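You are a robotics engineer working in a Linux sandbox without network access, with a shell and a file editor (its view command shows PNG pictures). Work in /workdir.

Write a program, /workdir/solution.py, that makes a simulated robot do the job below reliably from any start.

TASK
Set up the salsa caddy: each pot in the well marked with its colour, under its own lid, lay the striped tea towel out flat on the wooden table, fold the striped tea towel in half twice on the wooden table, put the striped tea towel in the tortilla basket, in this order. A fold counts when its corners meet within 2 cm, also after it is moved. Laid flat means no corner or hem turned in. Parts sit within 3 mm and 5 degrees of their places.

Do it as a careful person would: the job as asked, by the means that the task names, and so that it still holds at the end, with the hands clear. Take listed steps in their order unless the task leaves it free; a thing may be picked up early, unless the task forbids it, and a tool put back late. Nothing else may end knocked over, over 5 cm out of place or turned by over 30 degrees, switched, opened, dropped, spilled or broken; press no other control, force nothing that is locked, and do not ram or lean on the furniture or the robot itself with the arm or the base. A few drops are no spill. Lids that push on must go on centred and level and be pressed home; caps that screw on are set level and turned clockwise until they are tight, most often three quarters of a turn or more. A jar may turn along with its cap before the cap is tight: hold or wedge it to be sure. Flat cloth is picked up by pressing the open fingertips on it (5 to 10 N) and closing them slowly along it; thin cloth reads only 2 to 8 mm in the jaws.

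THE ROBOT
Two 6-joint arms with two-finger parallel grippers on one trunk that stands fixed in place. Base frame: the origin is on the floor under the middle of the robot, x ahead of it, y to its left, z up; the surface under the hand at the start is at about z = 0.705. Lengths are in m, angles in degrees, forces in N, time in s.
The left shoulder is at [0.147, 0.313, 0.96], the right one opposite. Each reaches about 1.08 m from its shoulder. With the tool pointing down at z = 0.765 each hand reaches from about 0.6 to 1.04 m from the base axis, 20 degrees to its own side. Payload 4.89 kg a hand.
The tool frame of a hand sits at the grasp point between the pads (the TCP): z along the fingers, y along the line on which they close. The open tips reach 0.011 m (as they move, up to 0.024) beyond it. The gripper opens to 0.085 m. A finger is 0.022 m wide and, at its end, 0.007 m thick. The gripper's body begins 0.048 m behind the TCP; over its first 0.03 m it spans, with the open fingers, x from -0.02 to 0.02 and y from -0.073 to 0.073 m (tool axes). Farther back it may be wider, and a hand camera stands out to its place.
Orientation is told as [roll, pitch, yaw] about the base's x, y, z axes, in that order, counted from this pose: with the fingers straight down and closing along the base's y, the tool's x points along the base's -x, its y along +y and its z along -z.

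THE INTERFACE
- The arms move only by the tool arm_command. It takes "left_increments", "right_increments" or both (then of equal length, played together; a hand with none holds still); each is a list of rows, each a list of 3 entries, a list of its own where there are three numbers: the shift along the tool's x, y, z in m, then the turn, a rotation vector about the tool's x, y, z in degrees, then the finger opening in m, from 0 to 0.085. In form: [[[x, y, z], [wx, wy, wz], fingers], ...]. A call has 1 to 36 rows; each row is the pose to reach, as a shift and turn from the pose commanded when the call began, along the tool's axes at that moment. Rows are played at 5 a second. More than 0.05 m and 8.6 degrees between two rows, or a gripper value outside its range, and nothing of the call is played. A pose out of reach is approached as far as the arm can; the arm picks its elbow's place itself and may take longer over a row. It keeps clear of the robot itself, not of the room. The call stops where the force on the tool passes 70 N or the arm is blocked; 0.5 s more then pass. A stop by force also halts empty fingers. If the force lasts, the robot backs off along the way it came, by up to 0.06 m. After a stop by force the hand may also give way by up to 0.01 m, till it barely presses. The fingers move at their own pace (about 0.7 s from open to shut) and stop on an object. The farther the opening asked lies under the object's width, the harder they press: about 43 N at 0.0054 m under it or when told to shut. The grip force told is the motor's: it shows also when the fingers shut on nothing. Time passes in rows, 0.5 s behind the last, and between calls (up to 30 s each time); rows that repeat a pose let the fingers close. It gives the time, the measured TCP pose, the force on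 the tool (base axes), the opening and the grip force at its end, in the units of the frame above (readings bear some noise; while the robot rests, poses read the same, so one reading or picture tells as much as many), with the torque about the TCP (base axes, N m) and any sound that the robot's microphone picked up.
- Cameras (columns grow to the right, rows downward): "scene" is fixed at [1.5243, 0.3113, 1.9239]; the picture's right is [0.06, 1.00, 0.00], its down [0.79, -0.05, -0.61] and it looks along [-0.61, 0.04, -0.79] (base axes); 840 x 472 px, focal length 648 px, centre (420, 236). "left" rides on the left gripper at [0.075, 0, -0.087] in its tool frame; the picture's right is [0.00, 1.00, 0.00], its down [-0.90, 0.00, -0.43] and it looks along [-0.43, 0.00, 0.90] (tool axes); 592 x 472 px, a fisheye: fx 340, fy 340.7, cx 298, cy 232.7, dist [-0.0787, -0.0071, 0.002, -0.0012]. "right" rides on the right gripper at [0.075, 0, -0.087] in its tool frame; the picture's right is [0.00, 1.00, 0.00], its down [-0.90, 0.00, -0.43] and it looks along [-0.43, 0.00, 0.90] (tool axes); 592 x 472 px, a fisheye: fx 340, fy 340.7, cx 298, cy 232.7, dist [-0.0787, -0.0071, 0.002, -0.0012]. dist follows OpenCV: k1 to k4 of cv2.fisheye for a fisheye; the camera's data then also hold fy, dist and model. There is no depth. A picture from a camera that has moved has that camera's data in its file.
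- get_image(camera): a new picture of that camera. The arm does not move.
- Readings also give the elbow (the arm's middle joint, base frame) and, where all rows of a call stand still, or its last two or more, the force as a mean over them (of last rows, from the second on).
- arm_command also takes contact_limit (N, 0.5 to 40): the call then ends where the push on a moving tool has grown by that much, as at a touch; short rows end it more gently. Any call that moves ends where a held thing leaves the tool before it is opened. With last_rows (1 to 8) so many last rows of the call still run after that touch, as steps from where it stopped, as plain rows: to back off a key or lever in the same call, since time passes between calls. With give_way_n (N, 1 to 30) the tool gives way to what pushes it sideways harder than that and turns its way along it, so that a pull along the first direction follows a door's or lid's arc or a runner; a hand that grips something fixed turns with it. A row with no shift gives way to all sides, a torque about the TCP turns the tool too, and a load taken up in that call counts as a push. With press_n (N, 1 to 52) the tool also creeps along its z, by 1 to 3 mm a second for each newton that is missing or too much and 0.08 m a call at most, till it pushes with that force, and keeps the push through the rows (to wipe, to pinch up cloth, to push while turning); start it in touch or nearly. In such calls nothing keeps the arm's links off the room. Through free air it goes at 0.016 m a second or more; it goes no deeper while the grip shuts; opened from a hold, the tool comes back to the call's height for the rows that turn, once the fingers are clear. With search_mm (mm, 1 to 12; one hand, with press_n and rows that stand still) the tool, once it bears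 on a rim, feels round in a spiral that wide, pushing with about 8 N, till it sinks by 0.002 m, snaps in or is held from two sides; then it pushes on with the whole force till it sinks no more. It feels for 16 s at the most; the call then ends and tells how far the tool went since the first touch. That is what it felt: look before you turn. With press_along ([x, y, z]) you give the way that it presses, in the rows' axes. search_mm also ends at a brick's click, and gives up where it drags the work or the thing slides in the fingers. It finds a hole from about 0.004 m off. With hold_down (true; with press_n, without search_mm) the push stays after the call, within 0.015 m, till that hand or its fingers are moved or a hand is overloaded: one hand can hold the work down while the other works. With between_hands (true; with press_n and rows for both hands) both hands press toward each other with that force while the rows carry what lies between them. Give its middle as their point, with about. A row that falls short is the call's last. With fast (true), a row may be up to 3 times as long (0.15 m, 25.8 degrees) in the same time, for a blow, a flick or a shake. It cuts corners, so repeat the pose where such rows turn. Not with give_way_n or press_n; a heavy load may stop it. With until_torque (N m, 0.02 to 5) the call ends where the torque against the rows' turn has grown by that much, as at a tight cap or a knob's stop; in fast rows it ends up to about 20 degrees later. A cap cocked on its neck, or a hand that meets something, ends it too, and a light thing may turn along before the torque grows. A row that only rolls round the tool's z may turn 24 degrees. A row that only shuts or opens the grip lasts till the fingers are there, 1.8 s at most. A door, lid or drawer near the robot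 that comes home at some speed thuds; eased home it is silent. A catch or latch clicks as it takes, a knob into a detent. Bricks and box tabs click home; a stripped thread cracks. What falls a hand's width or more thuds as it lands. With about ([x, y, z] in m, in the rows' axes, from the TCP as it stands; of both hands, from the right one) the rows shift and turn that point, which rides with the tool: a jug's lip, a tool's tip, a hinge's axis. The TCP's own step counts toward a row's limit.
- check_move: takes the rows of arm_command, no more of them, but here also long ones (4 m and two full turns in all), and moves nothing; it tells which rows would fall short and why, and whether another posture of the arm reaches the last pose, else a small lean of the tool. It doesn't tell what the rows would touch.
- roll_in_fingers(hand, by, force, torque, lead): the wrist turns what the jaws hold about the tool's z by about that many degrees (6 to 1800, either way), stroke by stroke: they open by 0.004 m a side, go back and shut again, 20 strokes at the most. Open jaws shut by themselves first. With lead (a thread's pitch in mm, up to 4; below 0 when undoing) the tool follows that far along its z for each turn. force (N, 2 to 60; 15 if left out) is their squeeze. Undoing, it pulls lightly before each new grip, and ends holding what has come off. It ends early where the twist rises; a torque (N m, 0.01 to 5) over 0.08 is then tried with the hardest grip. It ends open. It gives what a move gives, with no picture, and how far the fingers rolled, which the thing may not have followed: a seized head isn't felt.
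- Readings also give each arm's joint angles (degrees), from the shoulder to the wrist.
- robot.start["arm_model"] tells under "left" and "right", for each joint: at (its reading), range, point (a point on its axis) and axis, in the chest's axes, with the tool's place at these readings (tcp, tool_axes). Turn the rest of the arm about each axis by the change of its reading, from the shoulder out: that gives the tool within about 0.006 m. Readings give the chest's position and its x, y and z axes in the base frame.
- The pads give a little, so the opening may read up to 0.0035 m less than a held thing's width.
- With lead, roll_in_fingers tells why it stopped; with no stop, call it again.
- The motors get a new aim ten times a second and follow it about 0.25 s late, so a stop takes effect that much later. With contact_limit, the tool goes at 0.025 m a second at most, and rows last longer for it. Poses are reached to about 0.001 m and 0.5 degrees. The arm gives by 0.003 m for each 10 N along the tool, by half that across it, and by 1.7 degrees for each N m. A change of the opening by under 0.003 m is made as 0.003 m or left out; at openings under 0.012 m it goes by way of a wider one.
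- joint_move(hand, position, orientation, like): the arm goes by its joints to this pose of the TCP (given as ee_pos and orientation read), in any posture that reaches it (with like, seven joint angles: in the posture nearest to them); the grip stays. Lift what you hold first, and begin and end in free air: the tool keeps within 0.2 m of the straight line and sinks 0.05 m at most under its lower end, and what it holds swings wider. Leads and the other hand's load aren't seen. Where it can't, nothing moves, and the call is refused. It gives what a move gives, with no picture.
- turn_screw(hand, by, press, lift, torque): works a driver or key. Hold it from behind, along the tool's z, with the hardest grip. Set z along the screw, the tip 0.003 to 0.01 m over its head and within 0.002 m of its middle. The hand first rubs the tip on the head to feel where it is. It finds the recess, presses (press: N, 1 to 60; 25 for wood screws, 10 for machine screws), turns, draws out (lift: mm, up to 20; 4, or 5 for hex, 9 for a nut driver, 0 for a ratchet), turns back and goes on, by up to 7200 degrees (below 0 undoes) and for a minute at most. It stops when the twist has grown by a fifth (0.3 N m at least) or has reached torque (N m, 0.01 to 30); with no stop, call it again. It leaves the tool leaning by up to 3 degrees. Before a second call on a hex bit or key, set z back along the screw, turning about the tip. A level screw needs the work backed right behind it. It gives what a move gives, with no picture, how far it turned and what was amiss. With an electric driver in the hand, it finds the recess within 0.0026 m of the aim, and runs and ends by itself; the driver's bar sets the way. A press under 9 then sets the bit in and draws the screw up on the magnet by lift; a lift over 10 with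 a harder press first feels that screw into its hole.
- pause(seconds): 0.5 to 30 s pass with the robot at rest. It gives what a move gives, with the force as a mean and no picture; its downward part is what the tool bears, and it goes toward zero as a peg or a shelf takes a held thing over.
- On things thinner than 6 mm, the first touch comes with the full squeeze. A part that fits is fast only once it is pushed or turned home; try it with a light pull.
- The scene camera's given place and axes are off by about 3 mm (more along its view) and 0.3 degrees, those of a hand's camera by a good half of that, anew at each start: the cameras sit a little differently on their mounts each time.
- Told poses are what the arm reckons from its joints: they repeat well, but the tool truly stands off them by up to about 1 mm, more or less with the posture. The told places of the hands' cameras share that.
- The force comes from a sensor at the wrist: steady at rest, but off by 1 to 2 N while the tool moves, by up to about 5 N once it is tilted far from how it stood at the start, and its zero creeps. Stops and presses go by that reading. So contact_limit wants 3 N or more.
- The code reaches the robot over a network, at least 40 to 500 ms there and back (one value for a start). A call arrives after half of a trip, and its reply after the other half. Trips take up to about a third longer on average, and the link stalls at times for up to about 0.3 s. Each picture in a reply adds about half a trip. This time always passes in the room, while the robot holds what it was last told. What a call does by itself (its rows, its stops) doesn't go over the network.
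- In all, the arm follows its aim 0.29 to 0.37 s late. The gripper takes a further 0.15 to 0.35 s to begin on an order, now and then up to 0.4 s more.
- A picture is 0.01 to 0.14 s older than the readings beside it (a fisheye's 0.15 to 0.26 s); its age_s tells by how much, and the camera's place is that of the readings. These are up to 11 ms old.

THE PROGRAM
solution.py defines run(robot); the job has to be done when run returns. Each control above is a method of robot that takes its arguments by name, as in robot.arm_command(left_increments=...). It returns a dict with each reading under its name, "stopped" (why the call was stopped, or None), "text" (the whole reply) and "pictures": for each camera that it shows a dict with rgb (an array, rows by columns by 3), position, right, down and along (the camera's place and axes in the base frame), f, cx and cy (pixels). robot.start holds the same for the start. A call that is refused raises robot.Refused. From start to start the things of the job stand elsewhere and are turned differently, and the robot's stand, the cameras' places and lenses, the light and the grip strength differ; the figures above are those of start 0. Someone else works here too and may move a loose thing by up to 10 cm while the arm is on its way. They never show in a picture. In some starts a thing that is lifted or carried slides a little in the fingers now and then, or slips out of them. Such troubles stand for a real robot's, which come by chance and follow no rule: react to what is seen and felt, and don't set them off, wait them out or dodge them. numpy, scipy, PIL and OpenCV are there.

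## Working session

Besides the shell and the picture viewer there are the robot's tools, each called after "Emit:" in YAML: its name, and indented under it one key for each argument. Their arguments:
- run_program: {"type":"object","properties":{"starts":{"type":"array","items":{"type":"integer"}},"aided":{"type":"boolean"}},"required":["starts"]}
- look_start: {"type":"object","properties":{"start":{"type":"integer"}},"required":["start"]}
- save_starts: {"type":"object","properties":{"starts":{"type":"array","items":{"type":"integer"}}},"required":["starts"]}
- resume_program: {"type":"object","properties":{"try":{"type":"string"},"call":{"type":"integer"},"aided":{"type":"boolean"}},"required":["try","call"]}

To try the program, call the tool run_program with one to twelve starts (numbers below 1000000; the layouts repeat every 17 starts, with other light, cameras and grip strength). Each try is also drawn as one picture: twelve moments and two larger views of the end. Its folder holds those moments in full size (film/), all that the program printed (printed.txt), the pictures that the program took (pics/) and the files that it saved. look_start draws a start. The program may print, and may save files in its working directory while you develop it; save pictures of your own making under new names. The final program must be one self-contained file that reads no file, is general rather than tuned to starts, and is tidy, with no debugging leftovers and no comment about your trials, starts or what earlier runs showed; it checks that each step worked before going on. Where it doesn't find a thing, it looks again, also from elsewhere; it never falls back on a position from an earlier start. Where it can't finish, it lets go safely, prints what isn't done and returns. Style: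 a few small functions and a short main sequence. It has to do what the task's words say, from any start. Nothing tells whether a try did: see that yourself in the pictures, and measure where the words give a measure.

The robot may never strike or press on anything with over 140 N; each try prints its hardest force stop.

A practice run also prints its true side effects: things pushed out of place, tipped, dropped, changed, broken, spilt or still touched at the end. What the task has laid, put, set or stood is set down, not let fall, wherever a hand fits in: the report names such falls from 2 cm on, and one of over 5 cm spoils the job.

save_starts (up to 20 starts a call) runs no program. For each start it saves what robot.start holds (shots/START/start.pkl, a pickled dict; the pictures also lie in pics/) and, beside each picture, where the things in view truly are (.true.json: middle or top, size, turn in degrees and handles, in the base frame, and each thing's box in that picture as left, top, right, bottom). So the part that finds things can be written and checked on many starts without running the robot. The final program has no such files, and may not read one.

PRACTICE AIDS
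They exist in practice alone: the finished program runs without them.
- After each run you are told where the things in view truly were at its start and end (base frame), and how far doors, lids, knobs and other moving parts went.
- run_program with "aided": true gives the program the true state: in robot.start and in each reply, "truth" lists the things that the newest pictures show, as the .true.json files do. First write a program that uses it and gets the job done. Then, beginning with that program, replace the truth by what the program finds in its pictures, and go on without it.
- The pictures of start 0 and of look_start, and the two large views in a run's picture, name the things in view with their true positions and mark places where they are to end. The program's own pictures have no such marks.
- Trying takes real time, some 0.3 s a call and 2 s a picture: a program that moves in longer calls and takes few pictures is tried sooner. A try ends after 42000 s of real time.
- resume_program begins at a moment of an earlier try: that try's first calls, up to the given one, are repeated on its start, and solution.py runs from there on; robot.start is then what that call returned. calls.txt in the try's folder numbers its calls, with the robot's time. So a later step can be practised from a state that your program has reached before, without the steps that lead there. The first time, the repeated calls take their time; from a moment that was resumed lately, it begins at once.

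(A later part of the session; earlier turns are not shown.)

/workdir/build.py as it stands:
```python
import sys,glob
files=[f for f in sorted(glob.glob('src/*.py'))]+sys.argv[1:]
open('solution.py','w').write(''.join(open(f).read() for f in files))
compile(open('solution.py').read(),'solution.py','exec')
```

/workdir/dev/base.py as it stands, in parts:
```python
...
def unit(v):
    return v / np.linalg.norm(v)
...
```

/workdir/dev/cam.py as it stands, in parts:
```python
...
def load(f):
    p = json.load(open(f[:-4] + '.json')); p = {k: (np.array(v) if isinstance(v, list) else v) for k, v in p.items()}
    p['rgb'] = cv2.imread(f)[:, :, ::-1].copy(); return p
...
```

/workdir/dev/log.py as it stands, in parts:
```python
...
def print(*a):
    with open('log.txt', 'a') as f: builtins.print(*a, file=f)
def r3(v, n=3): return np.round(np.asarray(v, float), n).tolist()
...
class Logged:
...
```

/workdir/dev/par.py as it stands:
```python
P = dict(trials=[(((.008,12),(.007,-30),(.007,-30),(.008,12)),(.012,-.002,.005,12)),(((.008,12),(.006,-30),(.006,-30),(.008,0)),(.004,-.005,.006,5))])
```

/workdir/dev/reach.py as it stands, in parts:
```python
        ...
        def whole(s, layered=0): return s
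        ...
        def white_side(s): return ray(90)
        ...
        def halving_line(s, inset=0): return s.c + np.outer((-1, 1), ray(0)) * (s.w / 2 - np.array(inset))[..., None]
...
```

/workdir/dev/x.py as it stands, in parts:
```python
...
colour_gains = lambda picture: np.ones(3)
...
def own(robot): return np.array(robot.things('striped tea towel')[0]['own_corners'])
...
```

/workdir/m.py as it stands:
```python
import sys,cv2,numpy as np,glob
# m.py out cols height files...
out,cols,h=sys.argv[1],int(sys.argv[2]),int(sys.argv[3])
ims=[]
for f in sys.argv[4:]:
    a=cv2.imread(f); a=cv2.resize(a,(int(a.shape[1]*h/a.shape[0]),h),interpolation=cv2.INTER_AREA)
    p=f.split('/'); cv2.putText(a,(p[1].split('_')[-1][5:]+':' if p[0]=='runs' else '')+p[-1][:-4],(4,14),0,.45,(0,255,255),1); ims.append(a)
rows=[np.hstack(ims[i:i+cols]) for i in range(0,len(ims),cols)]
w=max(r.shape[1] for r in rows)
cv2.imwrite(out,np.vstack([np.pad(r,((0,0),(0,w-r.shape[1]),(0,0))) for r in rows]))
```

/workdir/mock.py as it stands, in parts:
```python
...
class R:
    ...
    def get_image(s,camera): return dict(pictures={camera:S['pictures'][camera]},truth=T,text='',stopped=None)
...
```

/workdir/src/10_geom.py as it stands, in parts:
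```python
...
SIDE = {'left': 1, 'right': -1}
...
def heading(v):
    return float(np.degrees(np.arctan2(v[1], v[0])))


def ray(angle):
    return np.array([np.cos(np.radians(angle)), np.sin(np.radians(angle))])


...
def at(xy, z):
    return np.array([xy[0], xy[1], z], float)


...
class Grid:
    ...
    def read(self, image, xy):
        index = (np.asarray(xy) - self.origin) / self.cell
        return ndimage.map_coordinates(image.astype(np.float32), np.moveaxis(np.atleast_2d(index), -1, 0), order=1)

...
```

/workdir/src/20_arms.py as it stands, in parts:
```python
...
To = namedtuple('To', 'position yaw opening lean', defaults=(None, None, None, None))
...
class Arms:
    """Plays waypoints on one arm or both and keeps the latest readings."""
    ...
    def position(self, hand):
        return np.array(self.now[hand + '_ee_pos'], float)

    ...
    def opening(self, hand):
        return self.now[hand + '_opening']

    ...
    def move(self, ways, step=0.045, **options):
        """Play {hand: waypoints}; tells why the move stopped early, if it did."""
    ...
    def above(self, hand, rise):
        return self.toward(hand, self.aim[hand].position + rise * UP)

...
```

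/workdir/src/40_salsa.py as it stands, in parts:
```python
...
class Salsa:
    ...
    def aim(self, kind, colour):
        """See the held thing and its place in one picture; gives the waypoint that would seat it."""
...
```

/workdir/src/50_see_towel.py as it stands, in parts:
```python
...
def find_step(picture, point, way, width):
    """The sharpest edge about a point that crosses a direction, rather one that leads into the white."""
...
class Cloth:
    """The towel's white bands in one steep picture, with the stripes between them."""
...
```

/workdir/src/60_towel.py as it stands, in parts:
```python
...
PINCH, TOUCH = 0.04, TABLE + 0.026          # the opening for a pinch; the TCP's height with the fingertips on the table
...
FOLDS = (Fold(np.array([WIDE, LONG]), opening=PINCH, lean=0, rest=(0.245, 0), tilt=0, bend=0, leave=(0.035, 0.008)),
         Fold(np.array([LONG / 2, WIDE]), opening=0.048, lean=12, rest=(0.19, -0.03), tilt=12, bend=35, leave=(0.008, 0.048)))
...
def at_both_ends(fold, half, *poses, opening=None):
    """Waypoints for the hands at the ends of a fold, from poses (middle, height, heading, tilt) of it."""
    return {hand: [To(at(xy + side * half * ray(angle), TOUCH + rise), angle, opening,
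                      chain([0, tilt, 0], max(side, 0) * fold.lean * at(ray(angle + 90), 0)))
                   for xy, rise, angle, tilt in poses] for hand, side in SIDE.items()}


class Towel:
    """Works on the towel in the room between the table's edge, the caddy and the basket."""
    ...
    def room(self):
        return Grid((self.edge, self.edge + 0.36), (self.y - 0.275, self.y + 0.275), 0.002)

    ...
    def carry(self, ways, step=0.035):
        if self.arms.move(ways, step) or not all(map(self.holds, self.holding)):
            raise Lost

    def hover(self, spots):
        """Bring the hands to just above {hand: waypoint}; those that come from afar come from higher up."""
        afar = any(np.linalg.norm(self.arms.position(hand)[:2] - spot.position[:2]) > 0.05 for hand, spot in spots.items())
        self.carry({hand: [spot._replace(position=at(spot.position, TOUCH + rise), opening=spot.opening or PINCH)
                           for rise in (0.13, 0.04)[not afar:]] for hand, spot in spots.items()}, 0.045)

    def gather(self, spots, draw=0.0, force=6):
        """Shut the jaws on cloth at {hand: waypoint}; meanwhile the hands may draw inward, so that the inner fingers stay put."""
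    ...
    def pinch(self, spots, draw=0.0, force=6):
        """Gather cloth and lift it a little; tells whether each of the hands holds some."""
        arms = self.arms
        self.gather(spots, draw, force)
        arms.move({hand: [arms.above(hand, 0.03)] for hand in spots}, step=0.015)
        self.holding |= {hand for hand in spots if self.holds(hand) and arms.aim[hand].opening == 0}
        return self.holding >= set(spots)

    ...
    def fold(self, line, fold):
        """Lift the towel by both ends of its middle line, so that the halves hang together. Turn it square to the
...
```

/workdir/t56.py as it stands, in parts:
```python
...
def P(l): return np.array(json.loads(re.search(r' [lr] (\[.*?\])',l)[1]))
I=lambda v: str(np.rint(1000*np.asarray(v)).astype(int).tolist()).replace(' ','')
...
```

View /workdir/viz/a.png

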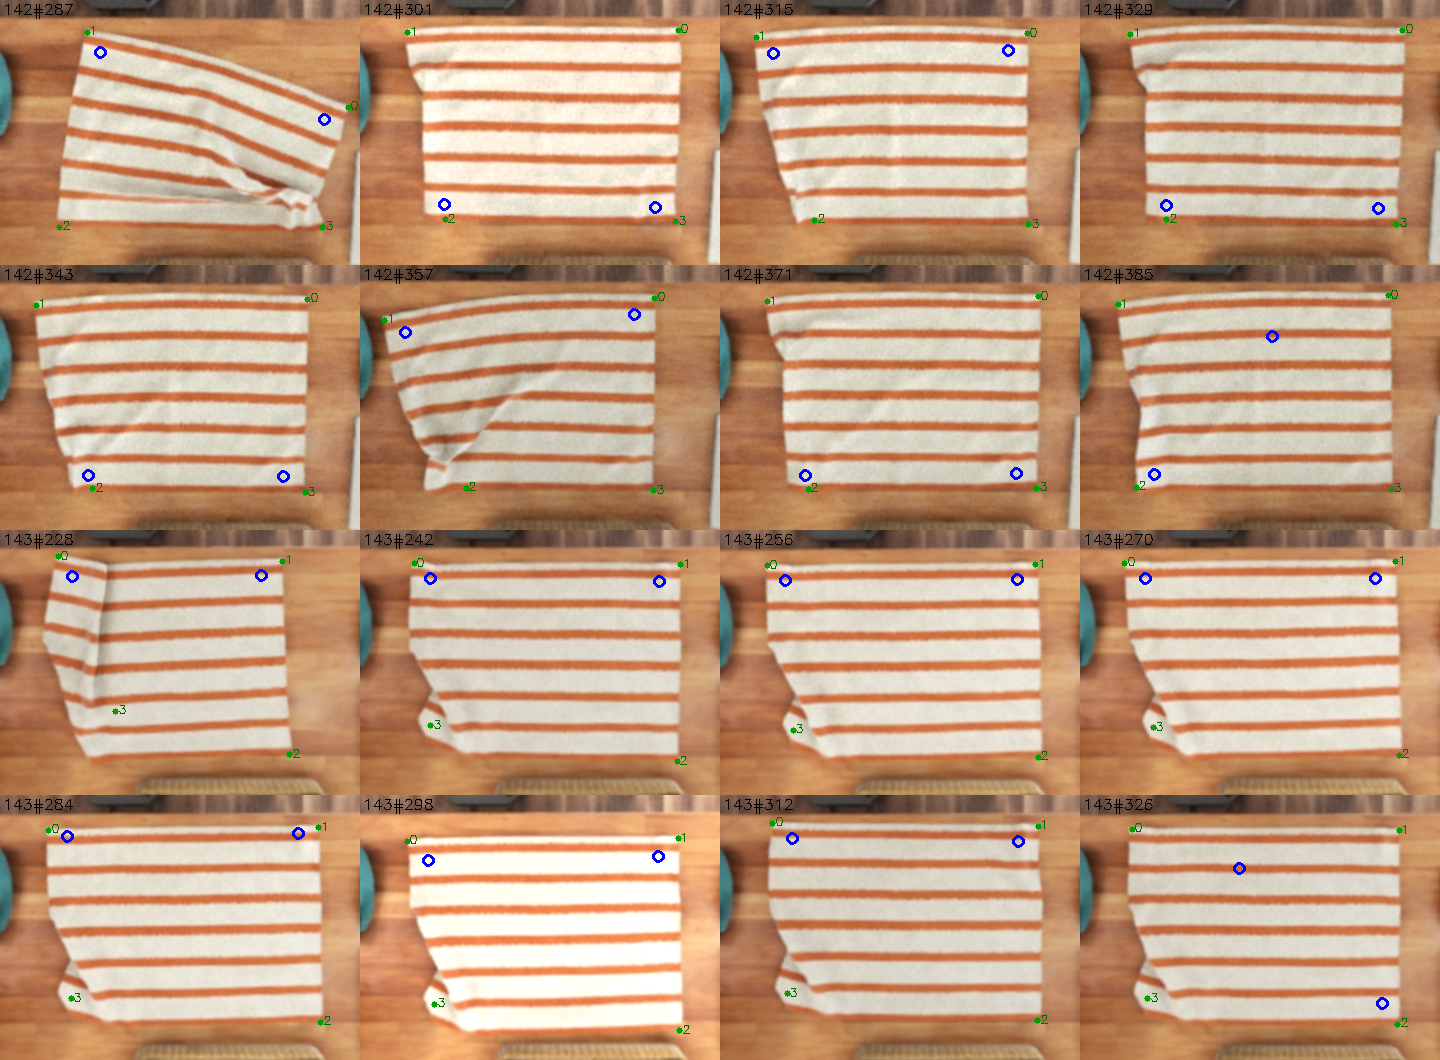

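```bash
cd /workdir; python3 t54.py 089 148:300:314:328:333:347:361:366:380 144:261:275:289:303:317:331:336:350; for s in 148 144; do awk '/^#/{n=$1} /^LOOK/{print n,$0}' runs/089_start$s/log.txt | sed -n 6,17p; done
```

```text
#196 LOOK [1.0, 1.51] [0.6, 1.7, 0.7, 0.8] [0.316, 0.438]
#210 LOOK [0.99, 0.87] [0.6, 1.0, 0.7, 0.8] [0.313, 0.438]
#261 LOOK [0.25, 21.35] [2.1, 1.1, 0.8, 0.7] [0.168, 0.223]
#286 LOOK [0.56, 12.69] [6.1, 6.8, 5.1, 10.1] [0.233, 0.509]
#300 LOOK [1.0, 1.6] [0.5, 1.8, 1.0, 0.7] [0.316, 0.436]
#314 LOOK [0.99, 1.51] [0.4, 1.7, 0.9, 0.9] [0.313, 0.439]
#328 LOOK [0.99, 1.26] [0.6, 1.4, 0.8, 0.9] [0.315, 0.437]
#333 LOOK [1.0, 1.4] [0.5, 1.6, 1.0, 0.8] [0.317, 0.437]
#347 LOOK [1.0, 2.1] [0.5, 2.4, 0.9, 0.9] [0.317, 0.438]
#361 LOOK [1.0, 1.51] [0.5, 1.7, 0.7, 0.7] [0.316, 0.438]
#366 LOOK [1.0, 1.77] [0.6, 2.0, 0.8, 0.7] [0.316, 0.44]
#380 LOOK [0.99, 1.47] [0.7, 1.7, 0.7, 0.6] [0.315, 0.437]
#261 LOOK [0.97, 1.89] [0.7, 0.7, 1.1, 0.9] [0.316, 0.433]
#275 LOOK [0.99, 2.11] [0.7, 1.2, 0.7, 0.9] [0.316, 0.437]
#289 LOOK [0.99, 1.33] [0.6, 0.6, 0.8, 1.0] [0.314, 0.437]
#303 LOOK [0.99, 1.29] [0.7, 0.7, 0.6, 1.0] [0.314, 0.437]
#317 LOOK [0.99, 1.01] [0.8, 0.7, 0.8, 0.9] [0.312, 0.436]
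#331 LOOK [0.99, 1.24] [0.6, 0.7, 0.9, 1.4] [0.313, 0.437]
#336 LOOK [1.0, 1.08] [0.6, 0.8, 0.8, 1.1] [0.314, 0.437]
#350 LOOK [1.0, 0.82] [0.6, 0.6, 0.8, 0.9] [0.316, 0.436]
#401 LOOK [0.26, 21.04] [0.5, 0.8, 0.8, 1.6] [0.162, 0.228]
#426 LOOK [0.51, 13.88] [3.3, 6.9, 6.8, 2.0] [0.225, 0.515]
#440 LOOK [0.61, 11.09] [0.8, 1.2, 4.2, 1.0] [0.311, 0.346]
```

View /workdir/viz/a.png

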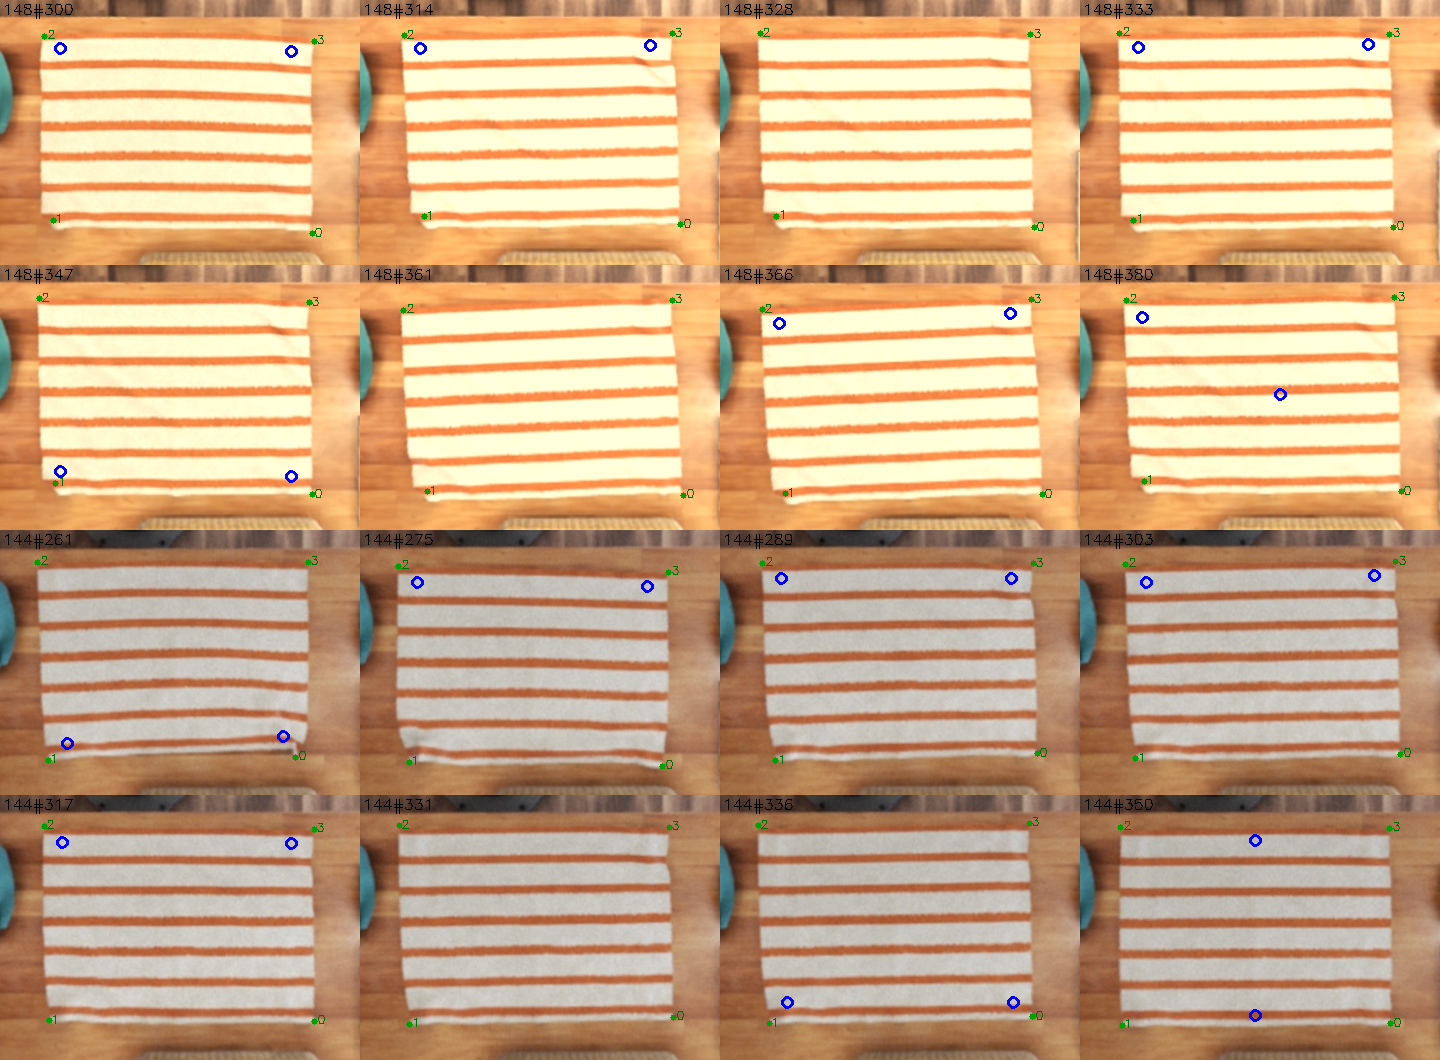

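```bash
cd /workdir; cat dev/e62.py; cat dev/e59.py | head -30; cat mock.py | head -50; sed -n 164,172p runs/089_start139/calls.txt
```

```text
def run(robot):
    robot = Logged(robot); robot.start.setdefault('pictures', {}); [robot.start['pictures'].setdefault(h, None) for h in SIDE]; arms = Arms(robot)
    rest, half, F = np.array([.5502, .185]), .1043, FOLDS[1]
    def E(*poses, o=None): return at_both_ends(F, half, *[(rest + (dx, 0), rise, 90, tilt) for dx, rise, tilt in poses], opening=o)
    def tips(dx, rise, tilt): return (dx - .005 + .024 * ray(tilt)[1], rise - .0235 + .024 * ray(tilt)[0], tilt)
    def grasp(a, b, rise, tilt):
        arms.move(E((a, .035, tilt), (a, rise, tilt), o=.045), step=.012); robot.get_image(camera='right')
        say(robot, arms, f"   around top {robot.things('striped tea towel')[0]['top_z']}")
        arms.move(E((b, rise, tilt), o=0), step=.004); say(robot, arms, 'shut')
    grasp(.012, -.002, .005, 12)
    for bends, g in P['trials']:
        if min(arms.opening(h) for h in SIDE) < .0004: return
        rest[0] += .045; arms.move(E((-.035, .04, 0), (-.02, .025, 12), *[tips(0, *b) for b in bends]), step=.02)
        arms.move({h: [To(opening=.02)] for h in SIDE}); tilt = bends[-1][1]
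        arms.move(E((tips(0, 0, tilt)[0] + .04 * ray(tilt)[1], .048, tilt)), step=.012); builtins.print(bends)
        grasp(*g)
def run(robot):
    robot, arms, t = begin(robot); report(robot); globals().update(P)
    pinch = t.pinch
    def shown(spots, *a, **k):
        t.hover(spots); robot.get_image(camera='right'); say(robot, arms, 'before')
        r = pinch(spots, *a, **k); robot.get_image(camera='right'); say(robot, arms, f'pinched {r3(own(robot)[:, 1] - arms.position("right")[1])}'); return r
    t.pinch = shown
    carry = t.carry
    def told(w, step=.035):
        carry(w, step)
        if t.holding: say(robot, arms, 'carried')
    t.carry = told
    cloth = t.fold_and_check(t.look_closely(), FOLDS[1], PACKET); say(robot, arms, f'crest {t.crest}')
    oblique(t, corners_of(cloth.box())[0] + (.03, .01), ((90, 12, .2),))
"""smoke test: python3 mock.py START  (kinematic mock; pictures are the start's)"""
import pickle,json,sys,os,runpy,numpy as np
from scipy.spatial.transform import Rotation as Rot
sys.path.insert(0,'/workdir/dev'); import kin
n=int(sys.argv[1]); S=pickle.load(open(f'/workdir/shots/{n}/start.pkl','rb')); T=json.load(open(f'/workdir/shots/{n}/pics/000_scene.true.json'))['things']
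D=np.diag([-1.,1,-1])
class R:
    class Refused(Exception): pass
    def __init__(s):
        s.start=dict(S,truth=T); s.t=0; s.p={h:(np.array(S[h+'_ee_pos']),kin.ori(*S[h+'_orientation']),.085) for h in('left','right')}; s.q={h:None for h in s.p}
    def reply(s):
        r=dict(t=s.t,stopped=None,text='',truth=T)
        for h,(p,A,g) in s.p.items():
            r.update({h+'_ee_pos':p.round(4).tolist(),h+'_orientation':Rot.from_matrix(A@D).as_euler('xyz',degrees=True).round(1).tolist(),h+'_ft_force':[0,0,0],h+'_mean force':[0,0,0],h+'_moment':[0,0,0],h+'_opening':round(max(g,.003),4),h+'_grasp_force':0})
        return r
    def arm_command(s,**k):
        L={len(v) for a,v in k.items() if 'incr' in a}; assert len(L)==1 and 1<=min(L)<=36,L
        json.dumps(k)
        for h in s.p:
            if h+'_increments' in k:
                p0,A0,_=s.p[h]; a,B=np.zeros(3),np.eye(3)
                for i,(d,w,g) in enumerate(k[h+'_increments']):
                    if i%8==7: s.q[h]=kin.ik(h,p0+A0@a,A0@B,s.q[h])[0]
                    W=Rot.from_rotvec(w,degrees=True).as_matrix(); assert np.linalg.norm(d-a)<=.05 and np.degrees(Rot.from_matrix(B.T@W).magnitude())<=8.6 and 0<=g<=.085,(d,a,w,g); a,B=np.array(d),W
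                s.p[h]=(p0+A0@a,A0@B,g); s.q[h],e=kin.ik(h,s.p[h][0],s.p[h][1],s.q[h])
                if e>.002: print('UNREACHABLE',h,s.p[h][0].round(3),round(e,3),s.q[h].round())
        s.t+=.2*min(L)+.5; return s.reply()
    def pause(s,seconds): s.t+=seconds; return s.reply()
    def get_image(s,camera): return dict(pictures={camera:S['pictures'][camera]},truth=T,text='',stopped=None)
os.makedirs(f'/tmp/mock_start{n}',exist_ok=True); os.chdir(f'/tmp/mock_start{n}'); open('log.txt','w')
r=R(); runpy.run_path('/workdir/solution.py')['run'](r); print('ok, t',round(r.t))
164 337.8 s arm_command
165 341.0 s arm_command
166 341.4 s get_image
167 343.2 s arm_command
168 343.4 s get_image
169 347.1 s arm_command
170 347.2 s get_image
171 347.5 s get_image
172 348.6 s arm_command
```

```bash
cd /workdir
python3 - <<'E'
exec(open('t50.py').read().split("def cases")[0])
print({h:r3(colour_gains(load(f'runs/089_start139/pics/000_{h}.png')),4) for h in SIDE})
E
cat > dev/e63.py <<'E'

def setup(robot):
    robot.start.setdefault('pictures', {}); [robot.start['pictures'].setdefault(h, None) for h in SIDE]
    robot = Logged(robot); arms = Arms(robot); arms.gains = {h: np.array(g) for h, g in GAINS.items()}
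    t = Towel.__new__(Towel); t.arms, t.holding, t.edge, t.y = arms, set(), EDGE, YC
    return robot, arms, t
def tell(robot, arms, what):
    c = own(robot)[ORDER]; I = lambda v: str(np.rint(1000 * np.asarray(v)).astype(int).tolist()).replace(' ', '')
    p = arms.position('right'); d = unit((arms.position('left') - p)[:2]); n = ray(heading(d) + 90)
    builtins.print(f'#{robot.n}', what, 'w', arms.opening('right'), arms.opening('left'), 'side', I((c[:, :2] - p[:2]) @ n), 'along', I((c[:, :2] - p[:2]) @ d), 'drop', I(p[2] - c[:, 2]))
def run(robot):
    robot, arms, t = setup(robot); fold = FOLDS[1]; stage = P.get('stage', 0); T = lambda w: tell(robot, arms, w)
    if stage == 0:
        cloth = Cloth(arms.picture('left'), t.room()).whole()
        (hem, spine), white = cloth.halving_line((0, 0.013)), cloth.white_side()
        way, yaw = unit(spine - hem), heading(spine - hem)
        def on_middle(picture, point, inset): return find_step(picture, point + inset * way, white, 0.0045) - inset * way - 0.0015 * white
        def middle_of_hem(inset):
            picture = arms.picture('right'); return on_middle(picture, find_step(picture, hem, way, 0.02), inset)
        t.hover({'right': To(hem + 0.02 * way, yaw, 0.032), 'left': To(spine, yaw, fold.opening, fold.lean * at(ray(yaw + 90), 0))})
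        spine, hem = on_middle(arms.picture('left'), spine, -0.01), middle_of_hem(0.016)
        t.gather({'right': To(hem + 0.02 * way, yaw, 0.032)}, force=5); T('top')
        arms.move({'right': [arms.above('right', 0.008), To(at(hem + 0.048 * way, TOUCH + 0.012))]}, step=0.005); T('back')
        hem = middle_of_hem(0.007); builtins.print('hem', r3(hem, 4), 'spine', r3(spine, 4), 'way', r3(way, 4))
    else:
        hem, spine, way = np.array(HEM), np.array(SPINE), np.array(WAY); robot.get_image(camera='right')
    side = ray(heading(way) + 90)
    if stage <= 1:
        arms.aim['right'] = arms.aim['right']._replace(opening=0)
        arms.move({'right': [To(at(hem + P.get('back', .047) * way + P.get('dy', 0) * side, TOUCH + rise)) for rise in (0.012, 0.005)]}, step=0.005)
        if P.get('smooth', .026):
            arms.move({'right': [To(), To()]}, press_n=5)
            arms.move({'right': [To(opening=o) for o in (0.01, P.get('smooth', .026), P.get('smooth', .026))]}, press_n=5)
        else:
            arms.move({'right': [To(opening=.012)]})
        arms.move({'right': [arms.above('right', 0.035)]}); robot.get_image(camera='right'); T('smoothed')
    near, far = hem + P.get('inset', .0005) * way + P.get('by', 0) * side, spine
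    middle, start, half = (near + far) / 2, heading(far - near), np.linalg.norm(far - near) / 2
    if stage <= 2:
        spots = at_both_ends(fold, half, (middle, 0, start, 0))
        t.pinch({h: spots[h][0]._replace(opening=o) for h, o in (('left', fold.opening), ('right', PINCH))}); robot.get_image(camera='right'); T('pinched')
    else:
        t.holding = set(SIDE)
        for h in SIDE: arms.aim[h] = arms.aim[h]._replace(opening=0)
    half = np.linalg.norm((arms.position('left') - arms.position('right'))[:2]) / 2 - P.get('slack', .0015)
    high, rest = fold.before[1] / 2 + 0.035, np.add((t.edge, t.y), fold.rest); back = np.array([max(t.edge - 0.05, 0.3), rest[1]])
    aloft = [(middle + (back - middle) * share, high, start + (90 - start) * share, 0) for share in np.linspace(0, 1, 5)]
    step = P.get('step', .025)
    if P.get('split'):
        for rise in (.07, .12, high):
            t.carry(at_both_ends(fold, half, (middle, rise, start, 0)), step); robot.get_image(camera='right'); T(f'lift {rise}')
        t.carry(at_both_ends(fold, half, *aloft[1:3]), step); T('half turn')
        t.carry(at_both_ends(fold, half, *aloft[3:]), step); T('turned')
        t.carry(at_both_ends(fold, half, (back, .07, 90, 0)), step); T('beyond')
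    else:
        t.carry(at_both_ends(fold, half, *aloft, (back, 0.07, 90, 0)), step); T('beyond')
E
cat > x.sh <<'E'
#!/bin/bash
# x.sh eNN "dict args"
echo "P = dict($2)" > dev/par.py; python3 build.py dev/log.py dev/x.py dev/par.py dev/case.py dev/$1.py
E
```

```text
{'left': [1.046, 1.0, 0.9512], 'right': [1.0235, 1.0, 0.9547]}
```

```bash
cd /workdir; cat > dev/case.py <<'E'
GAINS = {'left': [1.046, 1.0, 0.9512], 'right': [1.0235, 1.0, 0.9547]}; EDGE, YC = .4863, .1716; ORDER = [1, 0, 3, 2]
HEM, SPINE, WAY = (.5296, .1736), (.7326, .1725), (1, -.024)
E
./x.sh e63 "split=True"; cat > /tmp/chk.py <<'E'
import re
s=open('/workdir/solution.py').read()
import ast,builtins
t=ast.parse(s); names={n.id for n in ast.walk(t) if isinstance(n,ast.Name) and isinstance(n.ctx,ast.Load)}
defs={n.id for n in ast.walk(t) if isinstance(n,ast.Name) and isinstance(n.ctx,ast.Store)}|{n.name for n in ast.walk(t) if isinstance(n,(ast.FunctionDef,ast.ClassDef))}|{a.arg for n in ast.walk(t) if isinstance(n,ast.arguments) for a in n.args+n.kwonlyargs+[x for x in (n.vararg,n.kwarg) if x]}|{(a.asname or a.name) for n in ast.walk(t) if isinstance(n,(ast.Import,ast.ImportFrom)) for a in n.names}|{n.name for n in ast.walk(t) if isinstance(n,ast.ExceptHandler)}
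print('undefined:',names-defs-set(dir(builtins)))
E
cp /tmp/chk.py chk.py; python3 chk.py
```

```text
undefined: set()
```

Emit:
resume_program:
  try: "089_start139"
  call: 167
  aided: true

```text
start 139: the program ran to its end; ended at 389 s after 32 calls; force stops 0; side effects: taco towel is still touched; picture: runs/090_start139/film.png
truly, at the start (base frame, m): salsa pot middle [0.844, 0.578, 0.738], turned -93.0 degrees; salsa lid middle [0.744, 0.497, 0.728], turned -93.0 degrees; salsa pot middle [0.824, 0.488, 0.738], turned 5.0 degrees; salsa lid middle [0.769, 0.674, 0.728], turned -80.0 degrees; salsa pot middle [0.849, 0.664, 0.738], turned -93.0 degrees; salsa lid middle [0.729, 0.573, 0.728], turned 91.0 degrees; striped tea towel middle [0.715, 0.18, 0.733], its own corners [[0.696, 0.145, 0.706], [0.665, 0.281, 0.706], [0.729, 0.262, 0.711], [0.722, 0.032, 0.706]], 22% lying open; wooden table top [0.836, -0.087, 0.705], turned 0.0 degrees; tortilla basket top [0.944, 0.252, 0.709], turned -80.0 degrees; salsa caddy middle [0.617, 0.57, 0.717], turned -90.0 degrees; teal gym shorts middle [0.62, -0.233, 0.74], its own corners (two of the hem, then the upper outer ends) [[0.669, -0.244, 0.706], [0.664, -0.127, 0.706], [0.553, -0.114, 0.71], [0.53, -0.262, 0.707]], the middle of its top edge [0.599, -0.156, 0.706], 18% lying open; salsa pot board middle [0.797, 0.581, 0.709], turned -93.0 degrees; coffee mill crank middle [0.84, -0.287, 0.903], turned to 0.0 degrees (shut 0.0, open 360.0); coffee mill drawer middle [0.818, -0.22, 0.737], slid to 0.0 (shut 0.0, open 0.075); coffee mill middle [0.84, -0.22, 0.788], turned -90.0 degrees
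truly, at the end (base frame, m): salsa pot middle [0.625, 0.641, 0.741], turned -3.0 degrees; salsa lid middle [0.625, 0.641, 0.773], turned -3.0 degrees; salsa pot middle [0.625, 0.571, 0.741], turned 65.0 degrees; salsa lid middle [0.625, 0.571, 0.773], turned 11.0 degrees; salsa pot middle [0.625, 0.501, 0.741], turned -138.0 degrees; salsa lid middle [0.626, 0.501, 0.773], turned -179.0 degrees; striped tea towel middle [0.435, 0.145, 0.708], its own corners [[0.439, 0.039, 0.636], [0.444, 0.036, 0.654], [0.43, 0.06, 0.622], [0.43, 0.039, 0.635]], 8% lying open; wooden table top [0.836, -0.087, 0.705], turned 0.0 degrees; tortilla basket top [0.976, 0.253, 0.709], turned -90.0 degrees; teal gym shorts middle [0.62, -0.233, 0.74], its own corners (two of the hem, then the upper outer ends) [[0.669, -0.244, 0.706], [0.663, -0.126, 0.706], [0.553, -0.114, 0.71], [0.53, -0.262, 0.707]], the middle of its top edge [0.599, -0.156, 0.706], 18% lying open; salsa caddy middle [0.617, 0.571, 0.717], turned -90.0 degrees
truly, parts that move: coffee mill crank turns from 0 (shut) to 360 (open) degrees: 0 at the start, 0 to 0 on the way, 0 at the end; coffee mill drawer slides from 0 (shut) to 75 (open) mm: 0 at the start, 0 to 0 on the way, 0 at the end
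#9 top w 0.0029 0.0482 side [-140,-149,156,141] along [-25,-17,-17,-25] drop [24,24,27,25]
#10 back w 0.0029 0.0482 side [-128,-148,156,129] along [-53,-47,-47,-55] drop [33,32,37,35]
hem [0.5281, 0.1743] spine [0.7314, 0.1722] way [0.9998, -0.0198]
#16 smoothed w 0.0263 0.0482 side [-132,-151,159,135] along [-50,-43,-43,-53] drop [56,56,60,57]
#23 pinched w 0.0029 0.0032 side [-120,-133,136,117] along [-2,2,1,-7] drop [51,51,55,52]
#25 lift 0.07 w 0.0029 0.0032 side [-92,-106,107,88] along [-7,-3,-3,-9] drop [91,90,94,92]
#27 lift 0.12 w 0.0029 0.0032 side [-35,-47,47,31] along [-7,-4,-5,-11] drop [142,145,145,142]
#29 lift 0.1905 w 0.0029 0.0032 side [-12,-6,2,4] along [-7,-3,-2,11] drop [146,166,167,171]
#30 half turn w 0.0029 0.0032 side [-4,2,11,11] along [-6,-3,-4,18] drop [148,166,167,179]
#31 turned w 0.0029 0.0032 side [-6,0,9,9] along [-4,-2,-2,20] drop [148,165,166,179]
#32 beyond w 0.0029 0.0032 side [-7,-1,8,9] along [-5,-2,-2,19] drop [148,166,166,180]
```

```bash
cd /workdir; ls runs/090_start139/pics runs/090_start139/film | tr '\n' ' '; cat runs/090_start139/calls.txt | tr '\n' ';'; python3 m.py viz/a.png 3 472 $(ls runs/090_start139/pics/*right.png | tail -6)
```

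```text
runs/090_start139/film: 00_0s.png 01_26s.png 02_44s.png 03_68s.png 04_93s.png 05_114s.png 06_144s.png 07_169s.png 08_212s.png 09_266s.png 10_318s.png 11_389s.png  runs/090_start139/pics: 206_left.json 206_left.png 208_left.json 208_left.png 209_right.json 209_right.png 217_right.json 217_right.png 222_right.json 222_right.png 230_right.json 230_right.png 232_right.json 232_right.png 234_right.json 234_right.png 236_right.json 236_right.png 1 2.3 s arm_command;2 3.3 s arm_command;3 3.5 s get_image;4 5.7 s arm_command;5 5.9 s get_image;6 8.9 s arm_command;7 9.1 s get_image;8 10.6 s arm_command;9 13.2 s arm_command;10 15.6 s arm_command;11 17.1 s arm_command;12 20.1 s arm_command;13 20.3 s get_image;14 22.6 s arm_command;15 25.5 s arm_command;16 26.8 s arm_command;17 28.7 s arm_command;18 30.8 s arm_command;19 34.0 s arm_command;20 34.2 s get_image;21 37.0 s arm_command;22 37.1 s get_image;23 38.6 s arm_command;24 41.4 s arm_command;25 43.8 s arm_command;26 45.2 s arm_command;27 47.9 s arm_command;28 48.0 s get_image;29 50.2 s arm_command;30 52.3 s arm_command;31 53.5 s arm_command;32 54.8 s arm_command;33 56.1 s arm_command;34 57.5 s arm_command;35 59.5 s arm_command;36 60.7 s arm_command;37 62.6 s arm_command;38 64.5 s arm_command;39 67.8 s arm_command;40 67.9 s get_image;41 70.7 s arm_command;42 71.0 s get_image;43 72.4 s arm_command;44 75.2 s arm_command;45 77.7 s arm_command;46 79.2 s arm_command;47 82.5 s arm_command;48 82.6 s get_image;49 85.0 s arm_command;50 88.2 s arm_command;51 89.5 s arm_command;52 91.3 s arm_command;53 93.2 s arm_command;54 96.5 s arm_command;55 96.6 s get_image;56 100.2 s arm_command;57 100.3 s get_image;58 102.4 s arm_command;59 105.3 s arm_command;60 107.0 s arm_command;61 108.6 s arm_command;62 111.9 s arm_command;63 112.0 s get_image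;64 114.1 s arm_command;65 116.6 s arm_command;66 117.9 s arm_command;67 119.8 s arm_command;68 122.4 s arm_command;69 125.7 s arm_command;70 125.9 s get_image;71 129.3 s arm_command;72 129.5 s get_image;73 131.7 s arm_command;74 134.5 s arm_command;75 136.2 s arm_command;76 137.8 s arm_command;77 141.1 s arm_command;78 141.4 s get_image;79 143.6 s arm_command;80 145.9 s arm_command;81 147.2 s arm_command;82 149.0 s arm_command;83 151.3 s arm_command;84 154.6 s arm_command;85 154.7 s get_image;86 157.4 s arm_command;87 157.6 s get_image;88 159.6 s arm_command;89 162.5 s arm_command;90 164.2 s arm_command;91 165.8 s arm_command;92 169.1 s arm_command;93 169.2 s get_image;94 171.5 s arm_command;95 173.9 s arm_command;96 175.2 s arm_command;97 177.1 s arm_command;98 179.2 s arm_command;99 182.4 s arm_command;100 182.6 s get_image;101 186.0 s arm_command;102 186.1 s get_image;103 188.5 s arm_command;104 188.7 s get_image;105 191.6 s arm_command;106 193.8 s arm_command;107 195.5 s arm_command;108 197.3 s arm_command;109 199.0 s arm_command;110 200.3 s arm_command;111 202.4 s arm_command;112 202.6 s get_image;113 205.1 s arm_command;114 205.3 s get_image;115 208.7 s arm_command;116 212.0 s arm_command;117 214.9 s arm_command;118 216.2 s arm_command;119 218.5 s arm_command;120 220.2 s arm_command;121 221.8 s arm_command;122 225.8 s arm_command;123 230.5 s arm_command;124 233.0 s arm_command;125 233.1 s get_image;126 235.4 s arm_command;127 238.3 s arm_command;128 239.6 s arm_command;129 246.5 s arm_command;130 248.3 s arm_command;131 249.7 s arm_command;132 252.4 s arm_command;133 255.8 s arm_command;134 261.3 s arm_command;135 263.2 s arm_command;136 266.1 s arm_command;137 267.3 s arm_command;138 270.2 s arm_command;139 270.3 s get_image;140 273.9 s arm_command;141 276.8 s arm_command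;142 278.1 s arm_command;143 280.1 s arm_command;144 281.9 s arm_command;145 283.4 s arm_command;146 286.3 s arm_command;147 288.1 s arm_command;148 294.2 s arm_command;149 296.0 s arm_command;150 298.9 s arm_command;151 300.1 s arm_command;152 303.1 s arm_command;153 303.3 s get_image;154 307.0 s arm_command;155 309.9 s arm_command;156 311.2 s arm_command;157 318.2 s arm_command;158 319.9 s arm_command;159 321.4 s arm_command;160 329.3 s arm_command;161 333.6 s arm_command;162 335.0 s arm_command;163 336.5 s arm_command;164 337.8 s arm_command;165 341.0 s arm_command;166 341.4 s get_image;167 343.2 s arm_command;168 343.4 s get_image;169 347.0 s arm_command;170 347.2 s get_image;171 347.5 s get_image;172 348.6 s arm_command;173 351.4 s arm_command;174 352.7 s arm_command;175 354.9 s arm_command;176 356.7 s arm_command;177 359.2 s arm_command;178 359.4 s get_image;179 360.9 s arm_command;180 362.2 s arm_command;181 364.1 s arm_command;182 365.1 s arm_command;183 365.3 s get_image;184 367.3 s arm_command;185 370.2 s arm_command;186 371.5 s arm_command;187 374.1 s arm_command;188 375.9 s arm_command;189 377.4 s arm_command;190 377.5 s get_image;191 378.9 s arm_command;192 379.0 s get_image;193 380.6 s arm_command;194 380.7 s get_image;195 382.3 s arm_command;196 382.5 s get_image;197 384.7 s arm_command;198 387.1 s arm_command;199 389.0 s arm_command;
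```

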